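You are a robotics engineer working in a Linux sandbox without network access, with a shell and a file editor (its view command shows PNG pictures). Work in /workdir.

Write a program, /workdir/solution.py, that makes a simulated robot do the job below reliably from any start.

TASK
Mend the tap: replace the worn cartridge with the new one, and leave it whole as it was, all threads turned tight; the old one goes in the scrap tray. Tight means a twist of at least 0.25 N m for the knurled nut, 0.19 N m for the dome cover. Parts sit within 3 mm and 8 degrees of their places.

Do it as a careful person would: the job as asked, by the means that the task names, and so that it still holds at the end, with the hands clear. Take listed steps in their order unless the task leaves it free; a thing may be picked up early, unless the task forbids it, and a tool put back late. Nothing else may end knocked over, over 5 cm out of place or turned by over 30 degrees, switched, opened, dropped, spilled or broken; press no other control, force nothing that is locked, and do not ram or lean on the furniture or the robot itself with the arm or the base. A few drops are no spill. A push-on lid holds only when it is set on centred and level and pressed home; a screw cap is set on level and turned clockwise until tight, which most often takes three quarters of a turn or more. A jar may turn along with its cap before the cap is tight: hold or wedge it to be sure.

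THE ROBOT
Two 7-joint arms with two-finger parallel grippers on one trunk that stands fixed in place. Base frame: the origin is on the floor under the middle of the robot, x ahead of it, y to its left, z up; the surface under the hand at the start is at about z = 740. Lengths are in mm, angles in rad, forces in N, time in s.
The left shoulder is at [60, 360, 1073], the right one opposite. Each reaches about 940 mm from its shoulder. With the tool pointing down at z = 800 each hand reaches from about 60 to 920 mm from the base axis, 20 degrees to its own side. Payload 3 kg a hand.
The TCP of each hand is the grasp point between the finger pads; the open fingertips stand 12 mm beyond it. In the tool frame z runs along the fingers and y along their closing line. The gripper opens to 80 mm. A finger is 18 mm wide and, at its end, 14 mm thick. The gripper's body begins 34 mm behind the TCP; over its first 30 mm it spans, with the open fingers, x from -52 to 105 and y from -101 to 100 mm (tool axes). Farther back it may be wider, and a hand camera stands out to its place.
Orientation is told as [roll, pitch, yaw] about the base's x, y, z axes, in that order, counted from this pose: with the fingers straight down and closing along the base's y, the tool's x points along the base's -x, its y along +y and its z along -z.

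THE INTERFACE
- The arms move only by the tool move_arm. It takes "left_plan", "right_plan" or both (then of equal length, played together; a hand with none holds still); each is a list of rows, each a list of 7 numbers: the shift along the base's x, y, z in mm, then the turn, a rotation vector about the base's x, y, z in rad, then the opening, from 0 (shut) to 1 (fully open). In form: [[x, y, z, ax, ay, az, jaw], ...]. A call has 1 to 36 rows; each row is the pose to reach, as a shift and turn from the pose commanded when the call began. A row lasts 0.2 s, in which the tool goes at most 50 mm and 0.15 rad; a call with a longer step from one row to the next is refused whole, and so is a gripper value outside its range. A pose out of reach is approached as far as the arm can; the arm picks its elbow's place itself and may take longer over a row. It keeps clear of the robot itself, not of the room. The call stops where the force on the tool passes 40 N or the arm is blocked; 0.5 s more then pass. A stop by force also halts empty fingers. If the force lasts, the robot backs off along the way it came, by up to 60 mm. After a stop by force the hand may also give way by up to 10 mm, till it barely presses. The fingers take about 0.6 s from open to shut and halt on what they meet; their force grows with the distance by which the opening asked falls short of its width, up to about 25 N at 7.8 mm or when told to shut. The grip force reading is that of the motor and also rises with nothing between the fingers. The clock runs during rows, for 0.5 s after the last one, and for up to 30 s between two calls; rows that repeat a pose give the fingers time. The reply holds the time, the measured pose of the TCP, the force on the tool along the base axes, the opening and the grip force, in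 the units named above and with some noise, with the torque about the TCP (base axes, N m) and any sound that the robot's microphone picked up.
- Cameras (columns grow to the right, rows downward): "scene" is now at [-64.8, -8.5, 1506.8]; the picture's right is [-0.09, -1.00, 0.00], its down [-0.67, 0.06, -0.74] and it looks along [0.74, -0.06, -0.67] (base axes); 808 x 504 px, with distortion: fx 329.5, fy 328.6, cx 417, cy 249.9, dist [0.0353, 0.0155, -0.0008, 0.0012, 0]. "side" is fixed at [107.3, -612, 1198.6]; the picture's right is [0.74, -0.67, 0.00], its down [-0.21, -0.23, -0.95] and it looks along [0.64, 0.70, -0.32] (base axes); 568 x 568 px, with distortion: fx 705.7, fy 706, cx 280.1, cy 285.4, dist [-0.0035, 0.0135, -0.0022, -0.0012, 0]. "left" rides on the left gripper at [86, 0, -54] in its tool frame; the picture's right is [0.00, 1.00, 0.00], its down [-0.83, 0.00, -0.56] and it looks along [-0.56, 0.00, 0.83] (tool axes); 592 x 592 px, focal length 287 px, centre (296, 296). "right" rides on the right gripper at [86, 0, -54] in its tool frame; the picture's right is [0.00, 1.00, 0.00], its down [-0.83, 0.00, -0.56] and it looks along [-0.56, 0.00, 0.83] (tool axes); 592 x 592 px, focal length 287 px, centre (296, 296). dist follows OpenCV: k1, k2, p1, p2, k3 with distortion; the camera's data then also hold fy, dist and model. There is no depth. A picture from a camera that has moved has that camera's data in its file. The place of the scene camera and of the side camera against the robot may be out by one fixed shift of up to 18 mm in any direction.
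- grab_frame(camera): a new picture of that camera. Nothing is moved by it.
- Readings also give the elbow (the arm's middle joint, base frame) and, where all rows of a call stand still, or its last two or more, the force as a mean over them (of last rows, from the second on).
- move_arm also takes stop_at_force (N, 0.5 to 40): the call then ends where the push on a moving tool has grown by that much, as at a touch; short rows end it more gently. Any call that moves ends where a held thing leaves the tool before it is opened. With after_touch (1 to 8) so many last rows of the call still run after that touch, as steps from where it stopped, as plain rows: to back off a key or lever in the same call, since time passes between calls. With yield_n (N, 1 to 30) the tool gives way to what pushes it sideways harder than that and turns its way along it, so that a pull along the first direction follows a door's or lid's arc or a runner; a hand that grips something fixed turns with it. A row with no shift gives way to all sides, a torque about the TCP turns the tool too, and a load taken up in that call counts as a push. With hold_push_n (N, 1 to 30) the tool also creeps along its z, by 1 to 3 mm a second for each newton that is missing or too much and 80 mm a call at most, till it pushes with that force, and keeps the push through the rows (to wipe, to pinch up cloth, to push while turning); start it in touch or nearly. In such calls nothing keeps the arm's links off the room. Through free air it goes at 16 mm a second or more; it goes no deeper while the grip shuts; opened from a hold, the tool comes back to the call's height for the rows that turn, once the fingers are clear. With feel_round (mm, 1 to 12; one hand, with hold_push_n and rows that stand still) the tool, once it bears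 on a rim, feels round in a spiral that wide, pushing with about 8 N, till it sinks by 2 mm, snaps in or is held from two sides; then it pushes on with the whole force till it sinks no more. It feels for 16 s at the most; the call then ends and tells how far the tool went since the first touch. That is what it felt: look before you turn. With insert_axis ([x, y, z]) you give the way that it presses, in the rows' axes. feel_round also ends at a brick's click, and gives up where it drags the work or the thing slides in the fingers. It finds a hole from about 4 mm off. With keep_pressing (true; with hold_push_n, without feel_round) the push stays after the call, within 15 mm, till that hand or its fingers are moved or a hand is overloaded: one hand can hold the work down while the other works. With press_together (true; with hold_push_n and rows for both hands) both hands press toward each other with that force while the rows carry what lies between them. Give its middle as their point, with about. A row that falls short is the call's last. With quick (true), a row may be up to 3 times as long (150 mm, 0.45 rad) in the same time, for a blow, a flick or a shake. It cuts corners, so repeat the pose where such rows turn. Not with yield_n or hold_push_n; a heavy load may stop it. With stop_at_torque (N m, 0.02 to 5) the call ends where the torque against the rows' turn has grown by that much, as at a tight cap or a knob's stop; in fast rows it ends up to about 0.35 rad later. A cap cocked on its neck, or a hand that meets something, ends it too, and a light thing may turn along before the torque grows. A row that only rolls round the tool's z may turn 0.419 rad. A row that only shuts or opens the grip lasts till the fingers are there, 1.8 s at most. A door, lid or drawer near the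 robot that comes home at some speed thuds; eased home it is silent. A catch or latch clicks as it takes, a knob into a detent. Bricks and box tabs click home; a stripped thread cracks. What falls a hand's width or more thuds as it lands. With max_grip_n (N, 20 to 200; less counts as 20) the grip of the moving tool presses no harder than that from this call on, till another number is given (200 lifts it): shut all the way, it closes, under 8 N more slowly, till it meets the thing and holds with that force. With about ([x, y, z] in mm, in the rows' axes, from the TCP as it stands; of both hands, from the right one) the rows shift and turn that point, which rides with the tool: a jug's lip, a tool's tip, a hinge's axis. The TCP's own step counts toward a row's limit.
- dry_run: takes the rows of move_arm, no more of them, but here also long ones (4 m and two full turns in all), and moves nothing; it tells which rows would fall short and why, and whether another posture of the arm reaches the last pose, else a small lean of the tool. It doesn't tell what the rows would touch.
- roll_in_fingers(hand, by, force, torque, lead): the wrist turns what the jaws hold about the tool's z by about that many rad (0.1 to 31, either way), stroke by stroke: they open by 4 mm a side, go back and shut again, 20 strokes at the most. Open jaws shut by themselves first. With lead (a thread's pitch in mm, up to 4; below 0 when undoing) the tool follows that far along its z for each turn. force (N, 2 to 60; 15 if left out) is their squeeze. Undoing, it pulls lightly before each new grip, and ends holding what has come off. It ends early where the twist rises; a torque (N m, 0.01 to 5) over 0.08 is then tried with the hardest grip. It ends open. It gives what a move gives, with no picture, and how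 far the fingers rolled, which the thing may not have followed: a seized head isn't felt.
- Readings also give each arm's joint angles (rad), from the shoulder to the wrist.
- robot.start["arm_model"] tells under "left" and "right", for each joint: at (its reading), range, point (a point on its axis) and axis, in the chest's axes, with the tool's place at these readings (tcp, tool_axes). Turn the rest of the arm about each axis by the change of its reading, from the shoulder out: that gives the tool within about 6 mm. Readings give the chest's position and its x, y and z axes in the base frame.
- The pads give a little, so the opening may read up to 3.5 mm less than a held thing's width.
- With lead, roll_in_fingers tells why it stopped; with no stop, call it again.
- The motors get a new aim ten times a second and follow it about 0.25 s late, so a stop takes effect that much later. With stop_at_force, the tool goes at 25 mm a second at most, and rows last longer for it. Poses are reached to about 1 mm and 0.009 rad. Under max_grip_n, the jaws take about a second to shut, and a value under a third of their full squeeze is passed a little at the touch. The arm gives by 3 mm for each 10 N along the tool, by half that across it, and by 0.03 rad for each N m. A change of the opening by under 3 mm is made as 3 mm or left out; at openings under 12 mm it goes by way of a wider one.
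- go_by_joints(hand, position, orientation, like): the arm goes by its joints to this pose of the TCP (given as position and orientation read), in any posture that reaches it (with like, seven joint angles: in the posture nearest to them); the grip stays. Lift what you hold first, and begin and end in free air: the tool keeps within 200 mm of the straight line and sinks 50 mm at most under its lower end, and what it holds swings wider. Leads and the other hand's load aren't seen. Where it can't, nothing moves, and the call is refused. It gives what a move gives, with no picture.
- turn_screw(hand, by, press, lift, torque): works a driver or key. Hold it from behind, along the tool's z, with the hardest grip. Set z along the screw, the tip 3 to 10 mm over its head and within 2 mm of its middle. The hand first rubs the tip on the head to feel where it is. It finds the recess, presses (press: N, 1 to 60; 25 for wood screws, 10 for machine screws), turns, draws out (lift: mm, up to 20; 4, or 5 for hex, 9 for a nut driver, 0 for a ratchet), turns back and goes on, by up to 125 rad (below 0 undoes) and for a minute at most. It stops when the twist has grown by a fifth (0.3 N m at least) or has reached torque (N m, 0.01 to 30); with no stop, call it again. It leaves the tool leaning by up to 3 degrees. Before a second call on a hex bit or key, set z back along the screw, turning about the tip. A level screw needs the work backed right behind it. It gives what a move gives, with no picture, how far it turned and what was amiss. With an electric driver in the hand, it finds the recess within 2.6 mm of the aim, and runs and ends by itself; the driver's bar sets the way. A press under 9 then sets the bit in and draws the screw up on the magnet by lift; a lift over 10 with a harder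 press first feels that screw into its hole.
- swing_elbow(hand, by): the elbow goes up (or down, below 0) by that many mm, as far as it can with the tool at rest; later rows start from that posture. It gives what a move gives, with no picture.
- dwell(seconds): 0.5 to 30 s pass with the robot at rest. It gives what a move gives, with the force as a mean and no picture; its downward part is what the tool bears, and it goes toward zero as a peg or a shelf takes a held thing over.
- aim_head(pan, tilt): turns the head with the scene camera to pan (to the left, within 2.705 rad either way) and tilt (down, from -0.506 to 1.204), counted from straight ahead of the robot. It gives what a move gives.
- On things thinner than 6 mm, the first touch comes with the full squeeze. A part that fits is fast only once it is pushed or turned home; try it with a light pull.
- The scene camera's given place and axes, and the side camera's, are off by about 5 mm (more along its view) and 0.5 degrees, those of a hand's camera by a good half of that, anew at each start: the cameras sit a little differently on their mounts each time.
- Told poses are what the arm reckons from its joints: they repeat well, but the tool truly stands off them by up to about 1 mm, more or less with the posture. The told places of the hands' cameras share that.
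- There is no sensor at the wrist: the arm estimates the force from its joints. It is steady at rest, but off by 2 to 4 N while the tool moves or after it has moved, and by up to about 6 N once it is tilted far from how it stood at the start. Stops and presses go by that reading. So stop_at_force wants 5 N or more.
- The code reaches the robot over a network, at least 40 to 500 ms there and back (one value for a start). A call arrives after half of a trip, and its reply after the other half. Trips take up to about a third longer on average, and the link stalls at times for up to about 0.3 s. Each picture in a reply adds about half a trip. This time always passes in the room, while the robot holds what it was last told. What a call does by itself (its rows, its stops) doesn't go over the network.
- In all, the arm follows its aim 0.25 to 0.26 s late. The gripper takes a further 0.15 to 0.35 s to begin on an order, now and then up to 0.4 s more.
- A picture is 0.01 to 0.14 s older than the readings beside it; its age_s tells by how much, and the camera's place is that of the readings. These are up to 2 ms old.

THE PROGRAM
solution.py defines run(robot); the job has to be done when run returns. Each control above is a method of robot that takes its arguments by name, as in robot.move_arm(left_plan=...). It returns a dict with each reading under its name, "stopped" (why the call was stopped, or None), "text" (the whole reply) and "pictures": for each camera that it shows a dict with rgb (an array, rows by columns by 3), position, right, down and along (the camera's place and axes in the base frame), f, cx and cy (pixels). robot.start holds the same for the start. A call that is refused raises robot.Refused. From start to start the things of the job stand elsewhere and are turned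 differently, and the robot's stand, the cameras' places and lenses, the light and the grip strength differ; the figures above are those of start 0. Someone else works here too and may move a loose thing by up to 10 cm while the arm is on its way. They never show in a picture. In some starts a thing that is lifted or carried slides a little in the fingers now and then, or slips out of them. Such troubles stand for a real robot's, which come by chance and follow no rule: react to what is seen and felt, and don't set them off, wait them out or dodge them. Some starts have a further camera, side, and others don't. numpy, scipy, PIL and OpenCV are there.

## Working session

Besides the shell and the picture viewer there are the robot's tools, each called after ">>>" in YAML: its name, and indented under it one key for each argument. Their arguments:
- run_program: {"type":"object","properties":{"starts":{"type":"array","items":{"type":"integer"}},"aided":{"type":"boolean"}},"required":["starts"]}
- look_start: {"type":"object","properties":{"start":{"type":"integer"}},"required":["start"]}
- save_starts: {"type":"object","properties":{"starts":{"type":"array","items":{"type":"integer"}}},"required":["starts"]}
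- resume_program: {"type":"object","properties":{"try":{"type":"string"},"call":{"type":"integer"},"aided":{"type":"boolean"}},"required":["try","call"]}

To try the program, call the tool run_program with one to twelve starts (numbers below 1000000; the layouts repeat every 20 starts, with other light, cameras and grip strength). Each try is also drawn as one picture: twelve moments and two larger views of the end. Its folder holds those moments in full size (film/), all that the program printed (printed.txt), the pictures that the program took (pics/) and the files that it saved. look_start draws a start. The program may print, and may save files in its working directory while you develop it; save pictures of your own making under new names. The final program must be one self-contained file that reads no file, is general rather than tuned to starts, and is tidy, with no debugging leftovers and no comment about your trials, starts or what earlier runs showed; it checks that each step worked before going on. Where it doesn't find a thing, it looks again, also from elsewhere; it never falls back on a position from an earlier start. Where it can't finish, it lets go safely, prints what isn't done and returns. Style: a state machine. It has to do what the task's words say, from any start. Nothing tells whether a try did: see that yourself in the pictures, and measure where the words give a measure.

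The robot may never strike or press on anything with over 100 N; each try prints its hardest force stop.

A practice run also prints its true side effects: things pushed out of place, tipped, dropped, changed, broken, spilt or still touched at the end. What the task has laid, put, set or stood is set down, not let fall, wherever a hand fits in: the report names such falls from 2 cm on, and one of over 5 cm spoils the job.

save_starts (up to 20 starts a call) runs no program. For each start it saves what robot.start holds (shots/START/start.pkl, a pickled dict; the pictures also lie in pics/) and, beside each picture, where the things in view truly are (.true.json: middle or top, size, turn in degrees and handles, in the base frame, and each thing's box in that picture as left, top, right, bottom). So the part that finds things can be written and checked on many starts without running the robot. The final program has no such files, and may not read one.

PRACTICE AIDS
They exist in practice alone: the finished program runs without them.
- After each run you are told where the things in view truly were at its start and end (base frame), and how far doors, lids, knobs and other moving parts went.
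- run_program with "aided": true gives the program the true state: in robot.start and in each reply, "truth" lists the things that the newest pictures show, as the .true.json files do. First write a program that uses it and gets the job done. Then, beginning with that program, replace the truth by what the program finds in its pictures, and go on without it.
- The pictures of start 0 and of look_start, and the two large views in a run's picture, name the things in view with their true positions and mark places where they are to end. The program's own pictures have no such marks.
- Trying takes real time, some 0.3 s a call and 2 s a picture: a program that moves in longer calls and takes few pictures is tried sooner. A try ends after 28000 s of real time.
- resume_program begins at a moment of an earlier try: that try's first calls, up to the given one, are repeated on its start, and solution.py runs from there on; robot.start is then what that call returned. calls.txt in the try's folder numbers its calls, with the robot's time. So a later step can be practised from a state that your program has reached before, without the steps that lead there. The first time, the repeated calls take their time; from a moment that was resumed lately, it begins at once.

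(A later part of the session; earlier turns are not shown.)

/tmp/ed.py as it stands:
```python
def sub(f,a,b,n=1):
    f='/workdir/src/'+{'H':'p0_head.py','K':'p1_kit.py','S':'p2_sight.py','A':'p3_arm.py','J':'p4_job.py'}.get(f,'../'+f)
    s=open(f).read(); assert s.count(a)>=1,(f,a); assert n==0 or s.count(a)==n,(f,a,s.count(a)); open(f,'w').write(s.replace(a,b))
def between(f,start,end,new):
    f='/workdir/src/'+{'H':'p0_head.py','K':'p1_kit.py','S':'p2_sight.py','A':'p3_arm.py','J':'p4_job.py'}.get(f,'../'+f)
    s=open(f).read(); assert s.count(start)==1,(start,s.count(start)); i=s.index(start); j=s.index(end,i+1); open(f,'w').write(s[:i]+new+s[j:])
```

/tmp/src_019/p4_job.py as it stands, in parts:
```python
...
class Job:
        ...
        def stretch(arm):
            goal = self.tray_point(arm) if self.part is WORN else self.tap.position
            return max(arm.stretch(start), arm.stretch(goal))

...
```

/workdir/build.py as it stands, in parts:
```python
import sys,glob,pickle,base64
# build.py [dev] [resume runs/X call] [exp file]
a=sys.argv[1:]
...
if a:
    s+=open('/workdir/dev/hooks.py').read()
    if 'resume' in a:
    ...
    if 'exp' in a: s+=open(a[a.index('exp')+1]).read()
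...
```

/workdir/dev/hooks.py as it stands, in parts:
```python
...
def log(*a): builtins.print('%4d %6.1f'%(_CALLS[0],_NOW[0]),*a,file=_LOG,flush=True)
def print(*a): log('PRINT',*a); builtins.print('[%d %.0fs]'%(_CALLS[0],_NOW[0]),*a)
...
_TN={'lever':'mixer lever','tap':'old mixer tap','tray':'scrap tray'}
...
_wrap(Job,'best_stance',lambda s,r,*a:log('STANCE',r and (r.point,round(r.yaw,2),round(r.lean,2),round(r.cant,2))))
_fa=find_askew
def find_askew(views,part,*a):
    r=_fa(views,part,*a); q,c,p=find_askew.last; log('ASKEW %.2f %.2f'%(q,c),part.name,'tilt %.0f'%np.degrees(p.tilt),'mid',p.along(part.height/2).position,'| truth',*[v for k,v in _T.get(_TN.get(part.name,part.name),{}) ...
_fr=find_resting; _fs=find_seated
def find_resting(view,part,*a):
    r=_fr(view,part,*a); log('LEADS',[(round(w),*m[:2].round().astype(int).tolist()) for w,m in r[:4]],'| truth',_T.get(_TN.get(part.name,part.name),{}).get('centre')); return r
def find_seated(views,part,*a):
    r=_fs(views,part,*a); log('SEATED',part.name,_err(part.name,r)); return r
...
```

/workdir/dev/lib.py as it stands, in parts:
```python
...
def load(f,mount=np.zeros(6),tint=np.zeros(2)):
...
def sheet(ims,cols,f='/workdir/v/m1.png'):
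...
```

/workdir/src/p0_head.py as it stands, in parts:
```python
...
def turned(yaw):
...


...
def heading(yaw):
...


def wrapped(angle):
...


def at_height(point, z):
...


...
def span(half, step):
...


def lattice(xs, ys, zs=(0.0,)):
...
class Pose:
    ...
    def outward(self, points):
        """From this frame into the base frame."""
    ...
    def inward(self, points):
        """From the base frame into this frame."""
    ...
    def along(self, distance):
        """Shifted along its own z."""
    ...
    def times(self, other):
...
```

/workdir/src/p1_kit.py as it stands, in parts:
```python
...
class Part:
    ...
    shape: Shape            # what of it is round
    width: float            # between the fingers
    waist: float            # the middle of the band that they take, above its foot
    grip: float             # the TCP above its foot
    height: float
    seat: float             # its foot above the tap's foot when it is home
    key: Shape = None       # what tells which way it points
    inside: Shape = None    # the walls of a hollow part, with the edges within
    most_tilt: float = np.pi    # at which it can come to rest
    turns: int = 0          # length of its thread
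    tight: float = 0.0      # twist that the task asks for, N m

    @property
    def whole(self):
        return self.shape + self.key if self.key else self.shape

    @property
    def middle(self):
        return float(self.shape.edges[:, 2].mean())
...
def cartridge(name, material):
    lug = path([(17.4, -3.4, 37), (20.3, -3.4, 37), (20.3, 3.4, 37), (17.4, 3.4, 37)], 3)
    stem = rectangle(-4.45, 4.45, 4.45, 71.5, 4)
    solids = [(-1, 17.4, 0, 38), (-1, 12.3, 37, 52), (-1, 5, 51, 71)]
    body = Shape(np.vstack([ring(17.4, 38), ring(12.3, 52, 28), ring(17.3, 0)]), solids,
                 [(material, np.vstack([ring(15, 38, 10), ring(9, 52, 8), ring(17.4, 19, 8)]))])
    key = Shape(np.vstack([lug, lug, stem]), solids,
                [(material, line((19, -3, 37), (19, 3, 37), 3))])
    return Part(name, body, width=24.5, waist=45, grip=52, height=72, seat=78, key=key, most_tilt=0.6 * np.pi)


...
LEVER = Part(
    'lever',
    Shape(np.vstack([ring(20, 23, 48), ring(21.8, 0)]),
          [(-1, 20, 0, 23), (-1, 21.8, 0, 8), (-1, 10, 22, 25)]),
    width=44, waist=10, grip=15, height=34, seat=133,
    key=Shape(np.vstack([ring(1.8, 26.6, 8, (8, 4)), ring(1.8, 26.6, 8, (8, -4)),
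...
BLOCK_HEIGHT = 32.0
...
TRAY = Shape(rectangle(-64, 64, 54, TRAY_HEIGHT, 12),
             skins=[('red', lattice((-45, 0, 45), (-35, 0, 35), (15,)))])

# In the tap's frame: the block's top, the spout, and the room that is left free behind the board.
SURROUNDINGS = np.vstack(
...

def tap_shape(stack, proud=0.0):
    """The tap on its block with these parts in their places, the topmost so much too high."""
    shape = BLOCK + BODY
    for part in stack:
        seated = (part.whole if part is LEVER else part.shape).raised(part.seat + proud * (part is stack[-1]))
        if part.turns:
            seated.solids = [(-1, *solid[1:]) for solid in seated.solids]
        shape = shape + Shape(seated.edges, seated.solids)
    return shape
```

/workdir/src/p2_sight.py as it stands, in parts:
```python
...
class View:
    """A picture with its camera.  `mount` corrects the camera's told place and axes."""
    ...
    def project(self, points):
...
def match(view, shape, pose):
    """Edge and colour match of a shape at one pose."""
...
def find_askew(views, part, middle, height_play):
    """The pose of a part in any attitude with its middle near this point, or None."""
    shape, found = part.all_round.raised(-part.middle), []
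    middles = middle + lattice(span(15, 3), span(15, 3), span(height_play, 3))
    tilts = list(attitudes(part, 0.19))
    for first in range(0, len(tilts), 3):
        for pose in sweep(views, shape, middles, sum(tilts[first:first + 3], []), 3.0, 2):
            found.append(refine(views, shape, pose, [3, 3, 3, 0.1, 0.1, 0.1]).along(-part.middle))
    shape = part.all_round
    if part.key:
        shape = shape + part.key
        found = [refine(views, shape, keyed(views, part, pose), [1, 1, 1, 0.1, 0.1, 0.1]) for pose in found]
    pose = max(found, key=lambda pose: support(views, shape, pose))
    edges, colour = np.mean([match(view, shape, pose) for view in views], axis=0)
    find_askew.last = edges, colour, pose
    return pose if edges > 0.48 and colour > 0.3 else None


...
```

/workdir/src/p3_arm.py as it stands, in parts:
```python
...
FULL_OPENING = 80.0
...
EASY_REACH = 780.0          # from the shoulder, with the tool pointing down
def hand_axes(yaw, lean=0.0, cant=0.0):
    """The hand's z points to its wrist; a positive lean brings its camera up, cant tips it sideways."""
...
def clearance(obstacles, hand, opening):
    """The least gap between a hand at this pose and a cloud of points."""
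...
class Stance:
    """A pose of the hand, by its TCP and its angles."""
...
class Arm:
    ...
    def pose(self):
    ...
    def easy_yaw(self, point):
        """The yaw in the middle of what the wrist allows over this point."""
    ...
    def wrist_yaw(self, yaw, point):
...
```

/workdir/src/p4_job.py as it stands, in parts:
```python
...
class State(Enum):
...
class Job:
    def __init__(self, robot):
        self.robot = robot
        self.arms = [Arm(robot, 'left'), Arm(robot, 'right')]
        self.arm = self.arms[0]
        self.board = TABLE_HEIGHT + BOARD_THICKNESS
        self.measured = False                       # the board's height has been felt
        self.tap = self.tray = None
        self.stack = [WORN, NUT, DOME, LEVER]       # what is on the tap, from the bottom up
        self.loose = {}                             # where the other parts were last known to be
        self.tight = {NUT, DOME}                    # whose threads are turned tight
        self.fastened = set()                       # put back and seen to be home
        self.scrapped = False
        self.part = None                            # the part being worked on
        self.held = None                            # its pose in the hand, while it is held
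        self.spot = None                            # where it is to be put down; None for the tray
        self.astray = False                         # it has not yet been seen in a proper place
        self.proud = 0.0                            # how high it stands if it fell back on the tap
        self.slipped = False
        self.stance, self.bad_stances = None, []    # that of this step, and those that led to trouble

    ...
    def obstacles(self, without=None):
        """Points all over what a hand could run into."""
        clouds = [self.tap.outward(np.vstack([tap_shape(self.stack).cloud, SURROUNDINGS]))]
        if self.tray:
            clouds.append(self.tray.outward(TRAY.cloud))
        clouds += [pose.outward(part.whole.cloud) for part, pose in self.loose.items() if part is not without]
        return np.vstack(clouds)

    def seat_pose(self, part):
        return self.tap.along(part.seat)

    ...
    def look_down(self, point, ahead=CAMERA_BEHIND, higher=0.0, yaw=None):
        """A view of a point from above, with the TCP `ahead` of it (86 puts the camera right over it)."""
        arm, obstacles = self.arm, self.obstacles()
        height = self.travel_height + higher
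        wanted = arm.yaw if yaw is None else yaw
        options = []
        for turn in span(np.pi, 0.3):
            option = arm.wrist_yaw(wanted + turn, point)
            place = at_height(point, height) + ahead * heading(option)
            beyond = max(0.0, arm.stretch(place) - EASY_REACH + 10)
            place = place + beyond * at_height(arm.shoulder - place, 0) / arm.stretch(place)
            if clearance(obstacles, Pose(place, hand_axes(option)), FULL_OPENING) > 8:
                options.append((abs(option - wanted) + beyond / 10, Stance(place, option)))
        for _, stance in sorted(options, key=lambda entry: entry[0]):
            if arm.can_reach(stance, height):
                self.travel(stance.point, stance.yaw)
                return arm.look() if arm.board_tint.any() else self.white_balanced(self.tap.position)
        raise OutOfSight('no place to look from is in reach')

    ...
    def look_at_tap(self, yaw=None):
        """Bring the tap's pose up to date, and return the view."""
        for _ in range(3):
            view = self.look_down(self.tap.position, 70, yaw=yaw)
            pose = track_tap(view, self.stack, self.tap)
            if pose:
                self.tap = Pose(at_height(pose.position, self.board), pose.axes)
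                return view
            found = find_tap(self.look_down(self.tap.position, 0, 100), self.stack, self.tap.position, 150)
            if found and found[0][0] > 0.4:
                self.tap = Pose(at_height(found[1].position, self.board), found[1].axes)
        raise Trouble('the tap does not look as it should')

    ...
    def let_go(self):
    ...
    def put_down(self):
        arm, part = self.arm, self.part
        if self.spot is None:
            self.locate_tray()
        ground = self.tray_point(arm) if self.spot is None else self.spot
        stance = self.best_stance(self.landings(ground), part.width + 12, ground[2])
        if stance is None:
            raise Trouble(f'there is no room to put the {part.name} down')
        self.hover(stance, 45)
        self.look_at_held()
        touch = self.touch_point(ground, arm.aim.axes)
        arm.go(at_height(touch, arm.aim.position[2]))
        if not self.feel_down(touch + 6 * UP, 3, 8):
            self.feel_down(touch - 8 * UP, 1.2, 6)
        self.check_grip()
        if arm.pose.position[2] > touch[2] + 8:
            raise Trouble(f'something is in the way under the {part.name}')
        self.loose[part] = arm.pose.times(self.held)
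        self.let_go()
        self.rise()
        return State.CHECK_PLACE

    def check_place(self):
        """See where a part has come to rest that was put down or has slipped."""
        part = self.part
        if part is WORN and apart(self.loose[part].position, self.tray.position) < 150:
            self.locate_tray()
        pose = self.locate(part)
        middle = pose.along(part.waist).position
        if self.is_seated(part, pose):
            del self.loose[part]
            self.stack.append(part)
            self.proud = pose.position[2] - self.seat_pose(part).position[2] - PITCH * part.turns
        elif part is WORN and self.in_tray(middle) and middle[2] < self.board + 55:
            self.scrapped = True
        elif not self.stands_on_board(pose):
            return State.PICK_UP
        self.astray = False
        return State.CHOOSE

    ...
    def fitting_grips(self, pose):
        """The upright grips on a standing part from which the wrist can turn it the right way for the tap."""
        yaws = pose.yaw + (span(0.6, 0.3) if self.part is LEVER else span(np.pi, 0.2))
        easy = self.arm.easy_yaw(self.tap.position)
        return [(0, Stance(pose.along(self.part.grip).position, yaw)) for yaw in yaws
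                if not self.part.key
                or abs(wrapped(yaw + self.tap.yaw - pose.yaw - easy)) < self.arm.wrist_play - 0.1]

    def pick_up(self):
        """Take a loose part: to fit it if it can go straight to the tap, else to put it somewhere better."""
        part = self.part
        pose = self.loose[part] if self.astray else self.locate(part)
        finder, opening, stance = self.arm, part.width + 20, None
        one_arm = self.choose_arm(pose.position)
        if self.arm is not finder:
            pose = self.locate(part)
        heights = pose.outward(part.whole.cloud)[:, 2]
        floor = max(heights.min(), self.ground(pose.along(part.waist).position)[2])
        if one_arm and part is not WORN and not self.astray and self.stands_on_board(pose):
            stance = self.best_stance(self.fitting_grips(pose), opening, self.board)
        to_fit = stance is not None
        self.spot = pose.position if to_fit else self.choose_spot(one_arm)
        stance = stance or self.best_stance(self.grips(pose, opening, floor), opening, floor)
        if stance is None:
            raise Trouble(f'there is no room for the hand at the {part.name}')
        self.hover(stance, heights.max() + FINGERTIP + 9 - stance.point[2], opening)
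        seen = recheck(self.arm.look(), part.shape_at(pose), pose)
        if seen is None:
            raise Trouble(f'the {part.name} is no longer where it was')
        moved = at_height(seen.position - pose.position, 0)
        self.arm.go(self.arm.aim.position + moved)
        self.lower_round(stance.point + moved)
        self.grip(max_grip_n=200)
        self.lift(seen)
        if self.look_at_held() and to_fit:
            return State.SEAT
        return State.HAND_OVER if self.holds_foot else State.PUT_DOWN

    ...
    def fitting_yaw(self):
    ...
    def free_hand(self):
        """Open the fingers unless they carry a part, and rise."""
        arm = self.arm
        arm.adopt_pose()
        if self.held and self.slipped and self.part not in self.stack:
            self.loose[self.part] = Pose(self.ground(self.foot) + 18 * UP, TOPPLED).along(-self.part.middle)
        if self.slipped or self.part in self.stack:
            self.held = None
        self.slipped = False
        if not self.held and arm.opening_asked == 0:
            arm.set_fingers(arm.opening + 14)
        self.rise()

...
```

```bash
cd /workdir; python - <<'E'
exec(open('/workdir/dev/lib.py').read())
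ims=[]
for s in (3,18,16,4):
    d=pickle.load(open('shots/%d/start.pkl'%s,'rb')); T={}
    for f in glob.glob('shots/%d/**/*.true.json'%s,recursive=True):
        t=json.load(open(f)); t=t if isinstance(t,list) else t.get('things',t); T.update({x['name']:x for x in t})
    L=T['tap leaflet']; P=Pose(at_height(L['centre'],740),turned(np.radians(L['yaw']-90)))
    print(s,list(d['pictures']),L)
    for cam in ('scene','side' if 'side' in d['pictures'] else 'left'):
        v=View(d['pictures'][cam],False); im=v.rgb.copy()
        for back,col in((96.5-134,(0,255,0)),(-96.5,(255,0,0))):
            q=v.project(P.outward([[96.5,-210,0],[96.5,210,0],[back,210,265],[back,-210,265]]))
            cv2.polylines(im,[np.int32(q)],True,col,1)
        c=np.clip(q.mean(0).astype(int),0,500); ims.append(cv2.copyMakeBorder(im,170,400,170,400,0)[c[1]:c[1]+340,c[0]:c[0]+340])
sheet(ims,4)
E
```

```text
3 ['scene', 'right', 'left', 'side'] {'name': 'tap leaflet', 'centre': [848.0, 248.0, 873.0], 'size': [420.0, 193.0, 265.0], 'yaw': -89.0, 'tilt': 0, 'foot_top_z': [740.0, 1005.0], 'box': [165, 281, 473, 479]}
18 ['scene', 'right', 'left', 'side'] {'name': 'tap leaflet', 'centre': [897.0, 311.0, 873.0], 'size': [420.0, 193.0, 265.0], 'yaw': -90.0, 'tilt': 0, 'foot_top_z': [740.0, 1005.0], 'box': [94, 317, 441, 554]}
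16 ['scene', 'right', 'left', 'side'] {'name': 'tap leaflet', 'centre': [799.0, 171.0, 873.0], 'size': [420.0, 193.0, 265.0], 'yaw': -75.0, 'tilt': 0, 'foot_top_z': [740.0, 1005.0], 'box': [129, 266, 384, 481]}
4 ['scene', 'right', 'left', 'side'] {'name': 'tap leaflet', 'centre': [800.0, 214.0, 873.0], 'size': [420.0, 193.0, 265.0], 'yaw': -90.0, 'tilt': 0, 'foot_top_z': [740.0, 1005.0], 'box': [107, 317, 424, 531]}
```

View /workdir/v/m1.png

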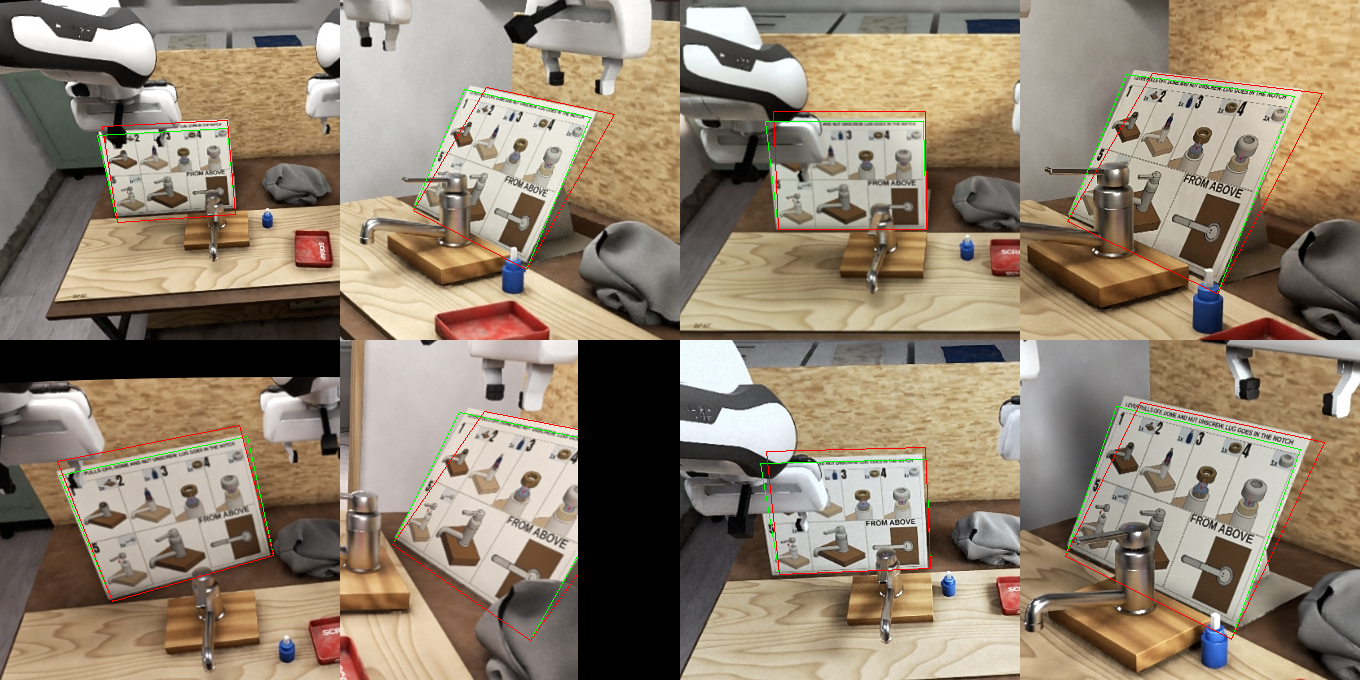

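```bash
cd /workdir; cp -r src /tmp/src_027; cat > /tmp/e1.py <<'E'
exec(open('/tmp/ed.py').read())
between('K','# In the tap\'s frame: the block','def tap_shape','''# In the tap's frame: the block's top with the spout, and the end of the room that is free behind the board.
TAP_BULK = np.vstack([lattice(np.linspace(-55, 85, 15), span(100, 10), (BLOCK_HEIGHT,)),
                      lattice(np.arange(30, 190, 10), (-13, 0, 13), (60, 80, 100))])
ROOM_BEHIND = 112.0
BACKDROP = np.vstack([lattice((-ROOM_BEHIND - 0.35 * height,), span(600, 15), (height,))
                      for height in range(0, 290, 20)])


''')
sub('K',"    most_tilt: float = np.pi    # at which it can come to rest\n","    most_tilt: float = np.pi    # at which it can come to rest\n    likeness: float = 0.6       # edge match from which it counts as seen when it lies askew\n")
sub('K',"seat=78, key=key, most_tilt=0.6 * np.pi)","seat=78, key=key,\n                most_tilt=0.6 * np.pi, likeness=0.43)")
sub('S',"    find_askew.last = edges, colour, pose\n    return pose if edges > 0.48 and","    return pose if edges > part.likeness and")
between('J','        clouds = [self.tap.outward(np.vstack([tap_shape','    def seat_pose','''        loose = {part: pose.outward(part.whole.cloud) for part, pose in self.loose.items()}
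        # A part that has rolled off the board's back shows that the room is free as far as it lies.
        rearmost = min((self.tap.inward(cloud)[:, 0].min() for cloud in loose.values()), default=0.0)
        backdrop = BACKDROP + [np.clip(rearmost + ROOM_BEHIND, -50, 0), 0, 0]
        clouds = [self.tap.outward(np.vstack([tap_shape(self.stack).cloud, TAP_BULK, backdrop]))]
        if self.tray:
            clouds.append(self.tray.outward(TRAY.cloud))
        return np.vstack(clouds + [cloud for part, cloud in loose.items() if part is not without])

''')
between('J','        for turn in span(np.pi, 0.3):\n            option','        for _, stance in sorted(options','''        for turn, nearer, _ in lattice(span(np.pi, 0.3), (0, 30, 60)):
            option = arm.wrist_yaw(wanted + turn, point)
            place = at_height(point, height) + ahead * heading(option)
            nearer += max(0.0, arm.stretch(place) - EASY_REACH + 10)
            place = place + nearer * at_height(arm.shoulder - place, 0) / arm.stretch(place)
            if clearance(obstacles, Pose(place, hand_axes(option)), FULL_OPENING) > 8:
                options.append((abs(option - wanted) + nearer / 10, Stance(place, option)))
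''')
sub('J','''        for _ in range(3):
            self.look_at_tap(self.fitting_yaw())
''','''        for _ in range(3):
            self.look_at_tap(self.fitting_yaw() if part.key else self.tap.yaw + arm.outer_side * np.pi / 2)
''')
between('J','        yaws = pose.yaw + (span(0.6, 0.3)','    def pick_up','''        point, easy = pose.along(self.part.grip).position, self.arm.easy_yaw(self.tap.position)
        for turn in span(0.6, 0.3) if self.part is LEVER else span(np.pi, 0.2):
            if not self.part.key:
                yield 0, Stance(point, turn)
            elif abs(wrapped(self.tap.yaw + turn - easy)) < self.arm.wrist_play - 0.1:
                # With the camera over the tap, the part should hang beside it or in front of it.
                yield 20 * max(0, -np.cos(turn)), Stance(point, pose.yaw + turn)

''')
sub('J',"        self.slipped = False\n        self.stance,","        self.slipped = False                        # it has just left the fingers\n        self.fallen = False                         # it came to its place by a fall\n        self.stance,")
sub('J','''middle[2] < self.board + 55:
            self.scrapped = True
''','''middle[2] < self.board + 55:
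            if self.fallen:
                self.fallen = False
                return State.PICK_UP
            self.scrapped = True
''')
sub('J','''        self.loose[part] = arm.pose.times(self.held)
        self.let_go()
''','''        self.loose[part], self.fallen = arm.pose.times(self.held), False
        self.let_go()
''')
sub('J','''TOPPLED).along(-self.part.middle)
''','''TOPPLED).along(-self.part.middle)
            self.fallen = True
''')
between('dev/hooks.py','_fa=find_askew','_fr=find_resting','''_fa=find_askew
def find_askew(views,part,*a):
    p=_fa(views,replace(part,likeness=-9),*a)
    if p is None: log('ASKEW colour',part.name); return None
    q,c=np.mean([match(v,part.all_round+part.key if part.key else part.all_round,p) for v in views],axis=0)
    log('ASKEW %.2f %.2f'%(q,c),part.name,'tilt %.0f'%np.degrees(p.tilt),'mid',p.along(part.height/2).position,'| truth',*[v for k,v in _T.get(_TN.get(part.name,part.name),{}).items() if k in('centre','tilt')]); return p if q>part.likeness else None
''')
E
cat /tmp/ed.py; python /tmp/e1.py && python build.py; sed -n '/def obstacles/,/def stands_on_board/p;/def fitting_grips/,/def pick_up/p' src/p4_job.py
```

```text
def sub(f,a,b,n=1):
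    f='/workdir/src/'+{'H':'p0_head.py','K':'p1_kit.py','S':'p2_sight.py','A':'p3_arm.py','J':'p4_job.py'}.get(f,'../'+f)
    s=open(f).read(); assert s.count(a)>=1,(f,a); assert n==0 or s.count(a)==n,(f,a,s.count(a)); open(f,'w').write(s.replace(a,b))
def between(f,start,end,new):
    f='/workdir/src/'+{'H':'p0_head.py','K':'p1_kit.py','S':'p2_sight.py','A':'p3_arm.py','J':'p4_job.py'}.get(f,'../'+f)
    s=open(f).read(); assert s.count(start)==1,(start,s.count(start)); i=s.index(start); j=s.index(end,i+1); open(f,'w').write(s[:i]+new+s[j:])
1952 lines
    def obstacles(self, without=None):
        """Points all over what a hand could run into."""
        loose = {part: pose.outward(part.whole.cloud) for part, pose in self.loose.items()}
        # A part that has rolled off the board's back shows that the room is free as far as it lies.
        rearmost = min((self.tap.inward(cloud)[:, 0].min() for cloud in loose.values()), default=0.0)
        backdrop = BACKDROP + [np.clip(rearmost + ROOM_BEHIND, -50, 0), 0, 0]
        clouds = [self.tap.outward(np.vstack([tap_shape(self.stack).cloud, TAP_BULK, backdrop]))]
        if self.tray:
            clouds.append(self.tray.outward(TRAY.cloud))
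        return np.vstack(clouds + [cloud for part, cloud in loose.items() if part is not without])

    def seat_pose(self, part):
        return self.tap.along(part.seat)

    def stands_on_board(self, pose):
    def fitting_grips(self, pose):
        """The upright grips on a standing part from which the wrist can turn it the right way for the tap."""
        point, easy = pose.along(self.part.grip).position, self.arm.easy_yaw(self.tap.position)
        for turn in span(0.6, 0.3) if self.part is LEVER else span(np.pi, 0.2):
            if not self.part.key:
                yield 0, Stance(point, turn)
            elif abs(wrapped(self.tap.yaw + turn - easy)) < self.arm.wrist_play - 0.1:
                # With the camera over the tap, the part should hang beside it or in front of it.
                yield 20 * max(0, -np.cos(turn)), Stance(point, pose.yaw + turn)

    def pick_up(self):
```

```bash
cd /workdir; awk '$1>=292 && $1<=335' runs/027_start2/log.txt | cut -c1-250; echo; grep -n -B14 -A6 "no longer where" runs/027_start7/log.txt | cut -c1-220; grep -h -E "TWISTED|UNTWIST" runs/027_*/log.txt | head -12
```

```text
 292  434.7    move l 6 [   0.     0.  -145.7] 0.00  -> [526.6, -11.8, 806.6] [-0.002, 0.712, -1.757] F [1.0, 0.2, 0.4] Mz 0.26 op 44.6 0.1 
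 293  434.7    picture left
 294  435.6    move l 1 [-0.6  0.5  0. ] 0.00  -> [525.3, -11.6, 806.8] [-0.002, 0.71, -1.759] F [0.6, 0.2, 0.4] Mz 0.18 op 44.6 0.1 
 295  438.2    move l 10 [  0.    0.  -36.5] 0.00 {'stop_at_force': 10} -> [526.1, -11.2, 769.6] [-0.002, 0.71, -1.759] F [-0.1, 0.0, -0.4] Mz 0.24 op 44.6 0.0 
 296  439.8    move l 2 [0. 0. 0.] 0.00 {'max_grip_n': 200} -> [526.1, -11.3, 769.7] [-0.002, 0.71, -1.759] F [0.1, 0.0, -0.4] Mz 0.24 op 23.8 40.2 
 297  441.0    move l 3 [ 0.  0. 12.] 0.00 {'stop_at_force': 11} -> [526.3, -11.3, 782.1] [-0.002, 0.71, -1.759] F [1.2, 0.2, -1.8] Mz 0.08 op 23.8 40.0 
 298  441.0    picture left
 298  441.0 HELD new cartridge False [-0.1 -0.1 -2.9] tilt 50.1 | [535.9  41.8 780.7] yaw -0.6 tilt 90.8 ERR [ 5.1 36.3 19.7] -81.6 truetilt 90
 298  441.0 STATE PUT_DOWN new cartridge left
 299  441.0 STANCE (array([482.9, 505.8, 806.6]), np.float64(-0.2), np.float64(-0.85), 0.0)
 300  446.0    move l 8 [  0.    0.  184.8] 0.00  -> [526.4, -11.3, 966.7] [-0.003, 0.71, -1.759] F [1.3, 1.4, -1.1] Mz 0.13 op 23.8 40.2 
 301  447.8    move l 6 [0. 0. 0.] -0.00  -> [526.0, -11.5, 966.9] [0.002, 0.003, -1.759] F [1.1, -0.1, 0.3] Mz 0.13 op 23.8 40.2 
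 302  451.3    move l 15 [-43.  516.9   0. ] 1.55  -> [482.5, 505.1, 966.7] [0.002, 0.007, -0.201] F [1.4, 0.1, 0.2] Mz 0.02 op 23.8 40.0 
 303  454.3    move l 8 [0. 0. 0.] 0.00  -> [483.1, 505.3, 967.6] [0.009, -0.841, -0.208] F [-0.3, 0.4, 0.4] Mz 0.16 op 23.8 40.3 
 304  456.0    move l 5 [   0.     0.  -115.2] 0.00  -> [482.6, 504.4, 853.1] [0.007, -0.841, -0.208] F [1.1, 0.6, 0.2] Mz 0.15 op 23.8 39.7 
 305  457.6    move l 1 [ 0.3  1.4 -1.5] 0.00  -> [483.2, 507.1, 850.3] [-0.003, -0.85, -0.199] F [0.5, -0.1, -0.1] Mz 0.17 op 23.8 40.0 
 306  457.6    picture left
 306  457.6 HELD new cartridge False [ 0.5 -0.4 -3.1] tilt 50.0 | [484.3 504.9 796.7] yaw -7.0 tilt 2.1 ERR [ 0.3 -1.6  1.7] -97.0 truetilt 2
 307  458.6    move l 1 [-0.5  0.5  0. ] 0.00  -> [483.2, 506.8, 850.2] [-0.003, -0.85, -0.199] F [0.4, -0.3, -0.4] Mz 0.18 op 23.8 40.0 
 308  459.4    move l 1 [-0.8 -0.4  1.4] 0.00  -> [481.7, 506.9, 851.8] [-0.003, -0.85, -0.199] F [0.6, -0.5, -1.0] Mz 0.11 op 23.8 39.7 
 309  460.4    move l 14 [  0.    0.  -39.1] 0.00 {'stop_at_force': 8} -> [482.0, 505.8, 849.6] [-0.003, -0.85, -0.199] F [0.0, 1.3, -0.3] Mz 0.07 op 23.8 39.7 ['left hand out of reach, approached as far as the arm can: row 2 (row 2: joint 6 at its e
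 310  462.6    move l 12 [  0.   0. -14.] 0.00 {'stop_at_force': 6} -> [480.1, 504.5, 843.4] [-0.007, -0.85, -0.206] F [0.1, 0.6, 1.3] Mz 0.18 op 23.8 39.9 ['left hand out of reach, approached as far as the arm can: row 8 (row 8: joint 6 at its end (
 310  462.6 PRINT PUT_DOWN: something is in the way under the new cartridge
 310  462.6 STATE RECOVER new cartridge left
 311  464.2    move l 5 [  0.    0.  123.6] 0.00  -> [480.1, 505.3, 967.7] [-0.005, -0.848, -0.206] F [-0.4, 1.0, 0.2] Mz 0.08 op 23.8 39.9 
 313  466.5    move l 8 [0. 0. 0.] 0.00  -> [479.5, 504.6, 967.5] [-0.005, -0.001, -0.204] F [1.1, -0.3, 1.1] Mz 0.03 op 23.8 39.9 
 314  467.3    move l 1 [24.2 -3.4 20. ] -0.00  -> [504.1, 501.5, 987.6] [-0.004, -0.003, -0.204] F [0.8, -0.6, -0.5] Mz -0.04 op 23.8 39.7 
 315  467.3    picture left
 315  467.3 SPOT [484.8 505.3 752.2]
 315  467.3 STATE PUT_DOWN new cartridge left
 316  467.3 STANCE (array([483.4, 507.5, 806.4]), np.float64(-0.8), np.float64(-0.85), 0.0)
 317  471.6    move l 5 [-20.9   6.4 -20. ] -0.59  -> [483.5, 507.7, 967.0] [-0.005, -0.004, -0.794] F [0.6, 0.7, -0.9] Mz 0.18 op 23.8 40.2 
 318  473.9    move l 8 [0. 0. 0.] 0.00  -> [482.9, 507.8, 966.7] [-0.009, -0.852, -0.794] F [-0.9, 0.8, 0.2] Mz 0.22 op 23.8 39.8 
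 319  475.7    move l 5 [   0.     0.  -115.6] 0.00  -> [482.8, 507.9, 851.2] [-0.007, -0.85, -0.794] F [-0.3, 0.4, 0.3] Mz 0.27 op 23.8 40.3 
 320  475.7    picture left
 320  475.7 HELD new cartridge False [ 0.6 -0.1 -3.4] tilt 50.9 | [482.2 506.  797.5] yaw -41.3 tilt 2.9 ERR [-1.  -1.8  1.5] -96.3 truetilt 2
 321  476.6    move l 1 [-0.3 -0.1  0. ] 0.00  -> [482.8, 508.2, 851.5] [-0.007, -0.85, -0.794] F [-0.3, 0.6, 0.1] Mz 0.26 op 23.8 40.4 
 322  479.9    move l 13 [  0.    0.  -38.7] 0.00 {'stop_at_force': 8} -> [483.3, 507.6, 812.8] [-0.007, -0.85, -0.796] F [-0.4, 0.9, 0.6] Mz 0.34 op 23.8 40.3 
 323  482.1    move l 12 [  0.   0. -14.] 0.00 {'stop_at_force': 6} -> [482.9, 507.1, 807.0] [-0.007, -0.851, -0.796] F [-0.3, 0.7, 1.2] Mz 0.28 op 23.8 40.2 ['stopped in row 8 (left hand): the force on the tool changed by as much as was asked; the c
 324  483.1    move l 2 [ 0.   0.  -2.5] 0.00  -> [482.7, 507.1, 806.9] [-0.002, -0.851, -0.8] F [-1.2, 0.2, 7.9] Mz 0.28 op 23.8 39.8 
 325  483.8    move l 1 [0.  0.  2.5] 0.00  -> [482.7, 508.2, 806.8] [-0.007, -0.85, -0.794] F [-0.5, 0.0, 1.6] Mz 0.27 op 23.8 39.9 
 326  485.2    move l 2 [0. 0. 0.] 0.00  -> [482.8, 507.2, 806.9] [-0.007, -0.85, -0.796] F [0.1, 0.4, 1.0] Mz 0.2 op 36.7 0.0 
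 327  487.0    move l 6 [  0.    0.  145.2] 0.00  -> [482.5, 507.3, 951.9] [-0.007, -0.847, -0.794] F [-0.3, 0.9, 0.9] Mz 0.07 op 36.7 0.1 
 327  487.0 STATE CHECK_PLACE new cartridge left
 328  489.2    move l 8 [0. 0. 0.] 0.00  -> [482.5, 507.9, 951.6] [0.004, 0.003, -0.795] F [1.1, 0.0, 1.2] Mz 0.09 op 36.7 0.0 
 329  491.2    move l 7 [-82.9 -21.  140. ] 0.80  -> [400.0, 486.6, 1092.1] [-0.002, -0.004, 0.002] F [0.5, 0.4, 0.9] Mz -0.09 op 36.7 0.0 
 331  493.3    move l 7 [ 169.4   20.  -140. ] 0.00  -> [569.0, 506.8, 952.0] [0.0, 0.003, -0.002] F [1.3, 0.5, 0.4] Mz 0.13 op 36.7 0.0 
 332  493.3    picture left
 332  493.3 LOCATE new cartridge [482.6 505.8 752.3] yaw 54.6 tilt 0.0 ERR [ 0.5 -0.9  0.3] -0.4 truetilt 0
 332  493.3 STATE CHOOSE new cartridge left
 332  493.3 STATE PICK_UP new cartridge left
 334  494.5    move l 1 [-0.8 -0.3  0. ] 0.00  -> [569.2, 506.7, 951.6] [0.0, 0.0, -0.002] F [0.9, 0.3, -0.2] Mz 0.11 op 36.7 0.1 
 335  494.5    picture left
 335  494.5 LOCATE new cartridge [482.2 505.8 752.3] yaw 54.5 tilt 0.0 ERR [ 0.  -1.   0.3] -0.5 truetilt 0

551- 468  769.3    move l 2 [ 59.6 -36.6   0. ] -0.00  -> [702.4, 160.1, 954.3] [0.0, -0.002, -0.546] F [0.8, -0.2, 0.8] Mz -0.02 op 67.2 0.1 
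552- 469  771.0    move l 1 [-0.2 -1.4 -1.9] -0.00  -> [702.2, 157.4, 951.7] [0.0, -0.002, -0.546] F [1.0, -0.5, 2.2] Mz -0.17 op 67.2 0.1 
553- 470  771.0    picture left
554- 470  771.0 TAP [643.1 195.5 752.4] yaw 179.8 tilt 0.0 ERR [ 1.1 -0.5  0.4] -0.2 truetilt 0 [0.82, 0.75]
555- 470  771.0 STATE CHOOSE dome cover left
556- 470  771.0 STATE PICK_UP lever left
557- 472  774.6    move l 7 [-108.   212.3    0. ] 0.00  -> [595.2, 369.1, 950.7] [-0.003, 0.002, -0.55] F [0.5, 0.4, 1.6] Mz 0.07 op 67.2 0.0 
558- 473  776.3    move l 1 [-1.   1.9  1.7] -0.00  -> [592.7, 371.9, 952.5] [-0.002, 0.002, -0.548] F [0.8, 0.5, 2.0] Mz -0.05 op 67.2 0.0 
559- 474  776.3    picture left
560- 474  776.3 LOCATE lever [521.6 416.1 752.2] yaw -170.9 tilt 0.0 ERR [0.8 0.9 0.2] 0.1 truetilt 0
561- 475  776.3 STANCE (array([521.6, 416.1, 767.2]), np.float64(-2.68), 0.0, 0.0)
562- 476  781.4    move l 18 [-72.6  45.1   0. ] -2.13  -> [520.4, 416.5, 952.4] [0.0, 0.002, -2.683] F [2.9, 0.4, 0.9] Mz -0.13 op 64.2 0.0 
563- 477  783.4    move l 6 [   0.     0.  -144.8] 0.00  -> [520.9, 415.8, 807.8] [0.0, 0.0, -2.681] F [1.4, -0.2, 2.5] Mz -0.07 op 64.2 0.1 
564- 478  783.4    picture left
565: 478  783.4 PRINT PICK_UP: the lever is no longer where it was
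566- 478  783.4 STATE RECOVER lever left
567- 479  785.7    move l 6 [  0.    0.  144.6] 0.00  -> [520.8, 416.3, 952.4] [0.0, 0.002, -2.681] F [0.6, -0.2, 1.4] Mz 0.08 op 64.2 0.0 
568- 479  785.7 STATE CHOOSE lever left
569- 479  785.7 STATE PICK_UP lever left
570- 481  787.3    move l 3 [-76.3 -37.9   0. ] 0.00  -> [444.2, 378.9, 952.3] [0.0, 0.004, -2.679] F [0.9, 1.1, 1.6] Mz 0.17 op 64.2 0.0 
571- 482  787.3    picture left
 809 1841.5 TWISTED left [ 2.1  0.7 -2.6  2.6  0.4  1.2 -0.7]
 810 1846.7 UNTWIST left [-0.1 -0.6 -0.2  2.6 -0.1  1.2 -0.2]
 985 2323.2 TWISTED left [ 0.8 -1.  -0.9  2.5 -0.7  1.5  0.3]
 986 2325.5 UNTWIST left [-0.1 -0.6 -0.2  2.6 -0.1  1.2 -0.2]
1000 2368.6 TWISTED right [-1.2 -0.8  0.7  2.6  0.5  1.3 -0.8]
1001 2370.7 UNTWIST right [-0.4 -0.6  0.   2.6  0.   1.2 -0.4]
1142 2729.6 TWISTED left [ 0.8 -1.1 -0.9  2.5 -0.8  1.5  0.3]
1143 2731.9 UNTWIST left [-0.1 -0.6 -0.2  2.6 -0.1  1.2 -0.2]
 387  722.0 TWISTED left [ 0.5 -0.8 -0.7  2.6 -0.5  1.3  0.1]
 388  724.2 UNTWIST left [-0.4 -0.6  0.   2.6  0.   1.1 -0.4]
 707 1352.3 TWISTED left [ 1.9  0.8 -2.4  2.6  0.6  1.3 -0.9]
 708 1357.0 UNTWIST left [-0.1 -0.6 -0.2  2.6 -0.1  1.2 -0.2]
```

```bash
cd /workdir; grep -n -A8 "no longer where" runs/027_start7/log.txt | grep -E "LOCATE|TRUTH" ; awk '$1>=479 && $1<=492' runs/027_start7/log.txt | grep -E "LOCATE"; sed -i 's/SEED=1/SEED=2/' dev/x5.py; python build.py dev exp dev/x5.py
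```

```text
 485  789.2 LOCATE lever [531.8 360.2 752.2] yaw -163.3 tilt 0.0 ERR [1.  0.4 0.2] 0.7 truetilt 0
2079 lines
```

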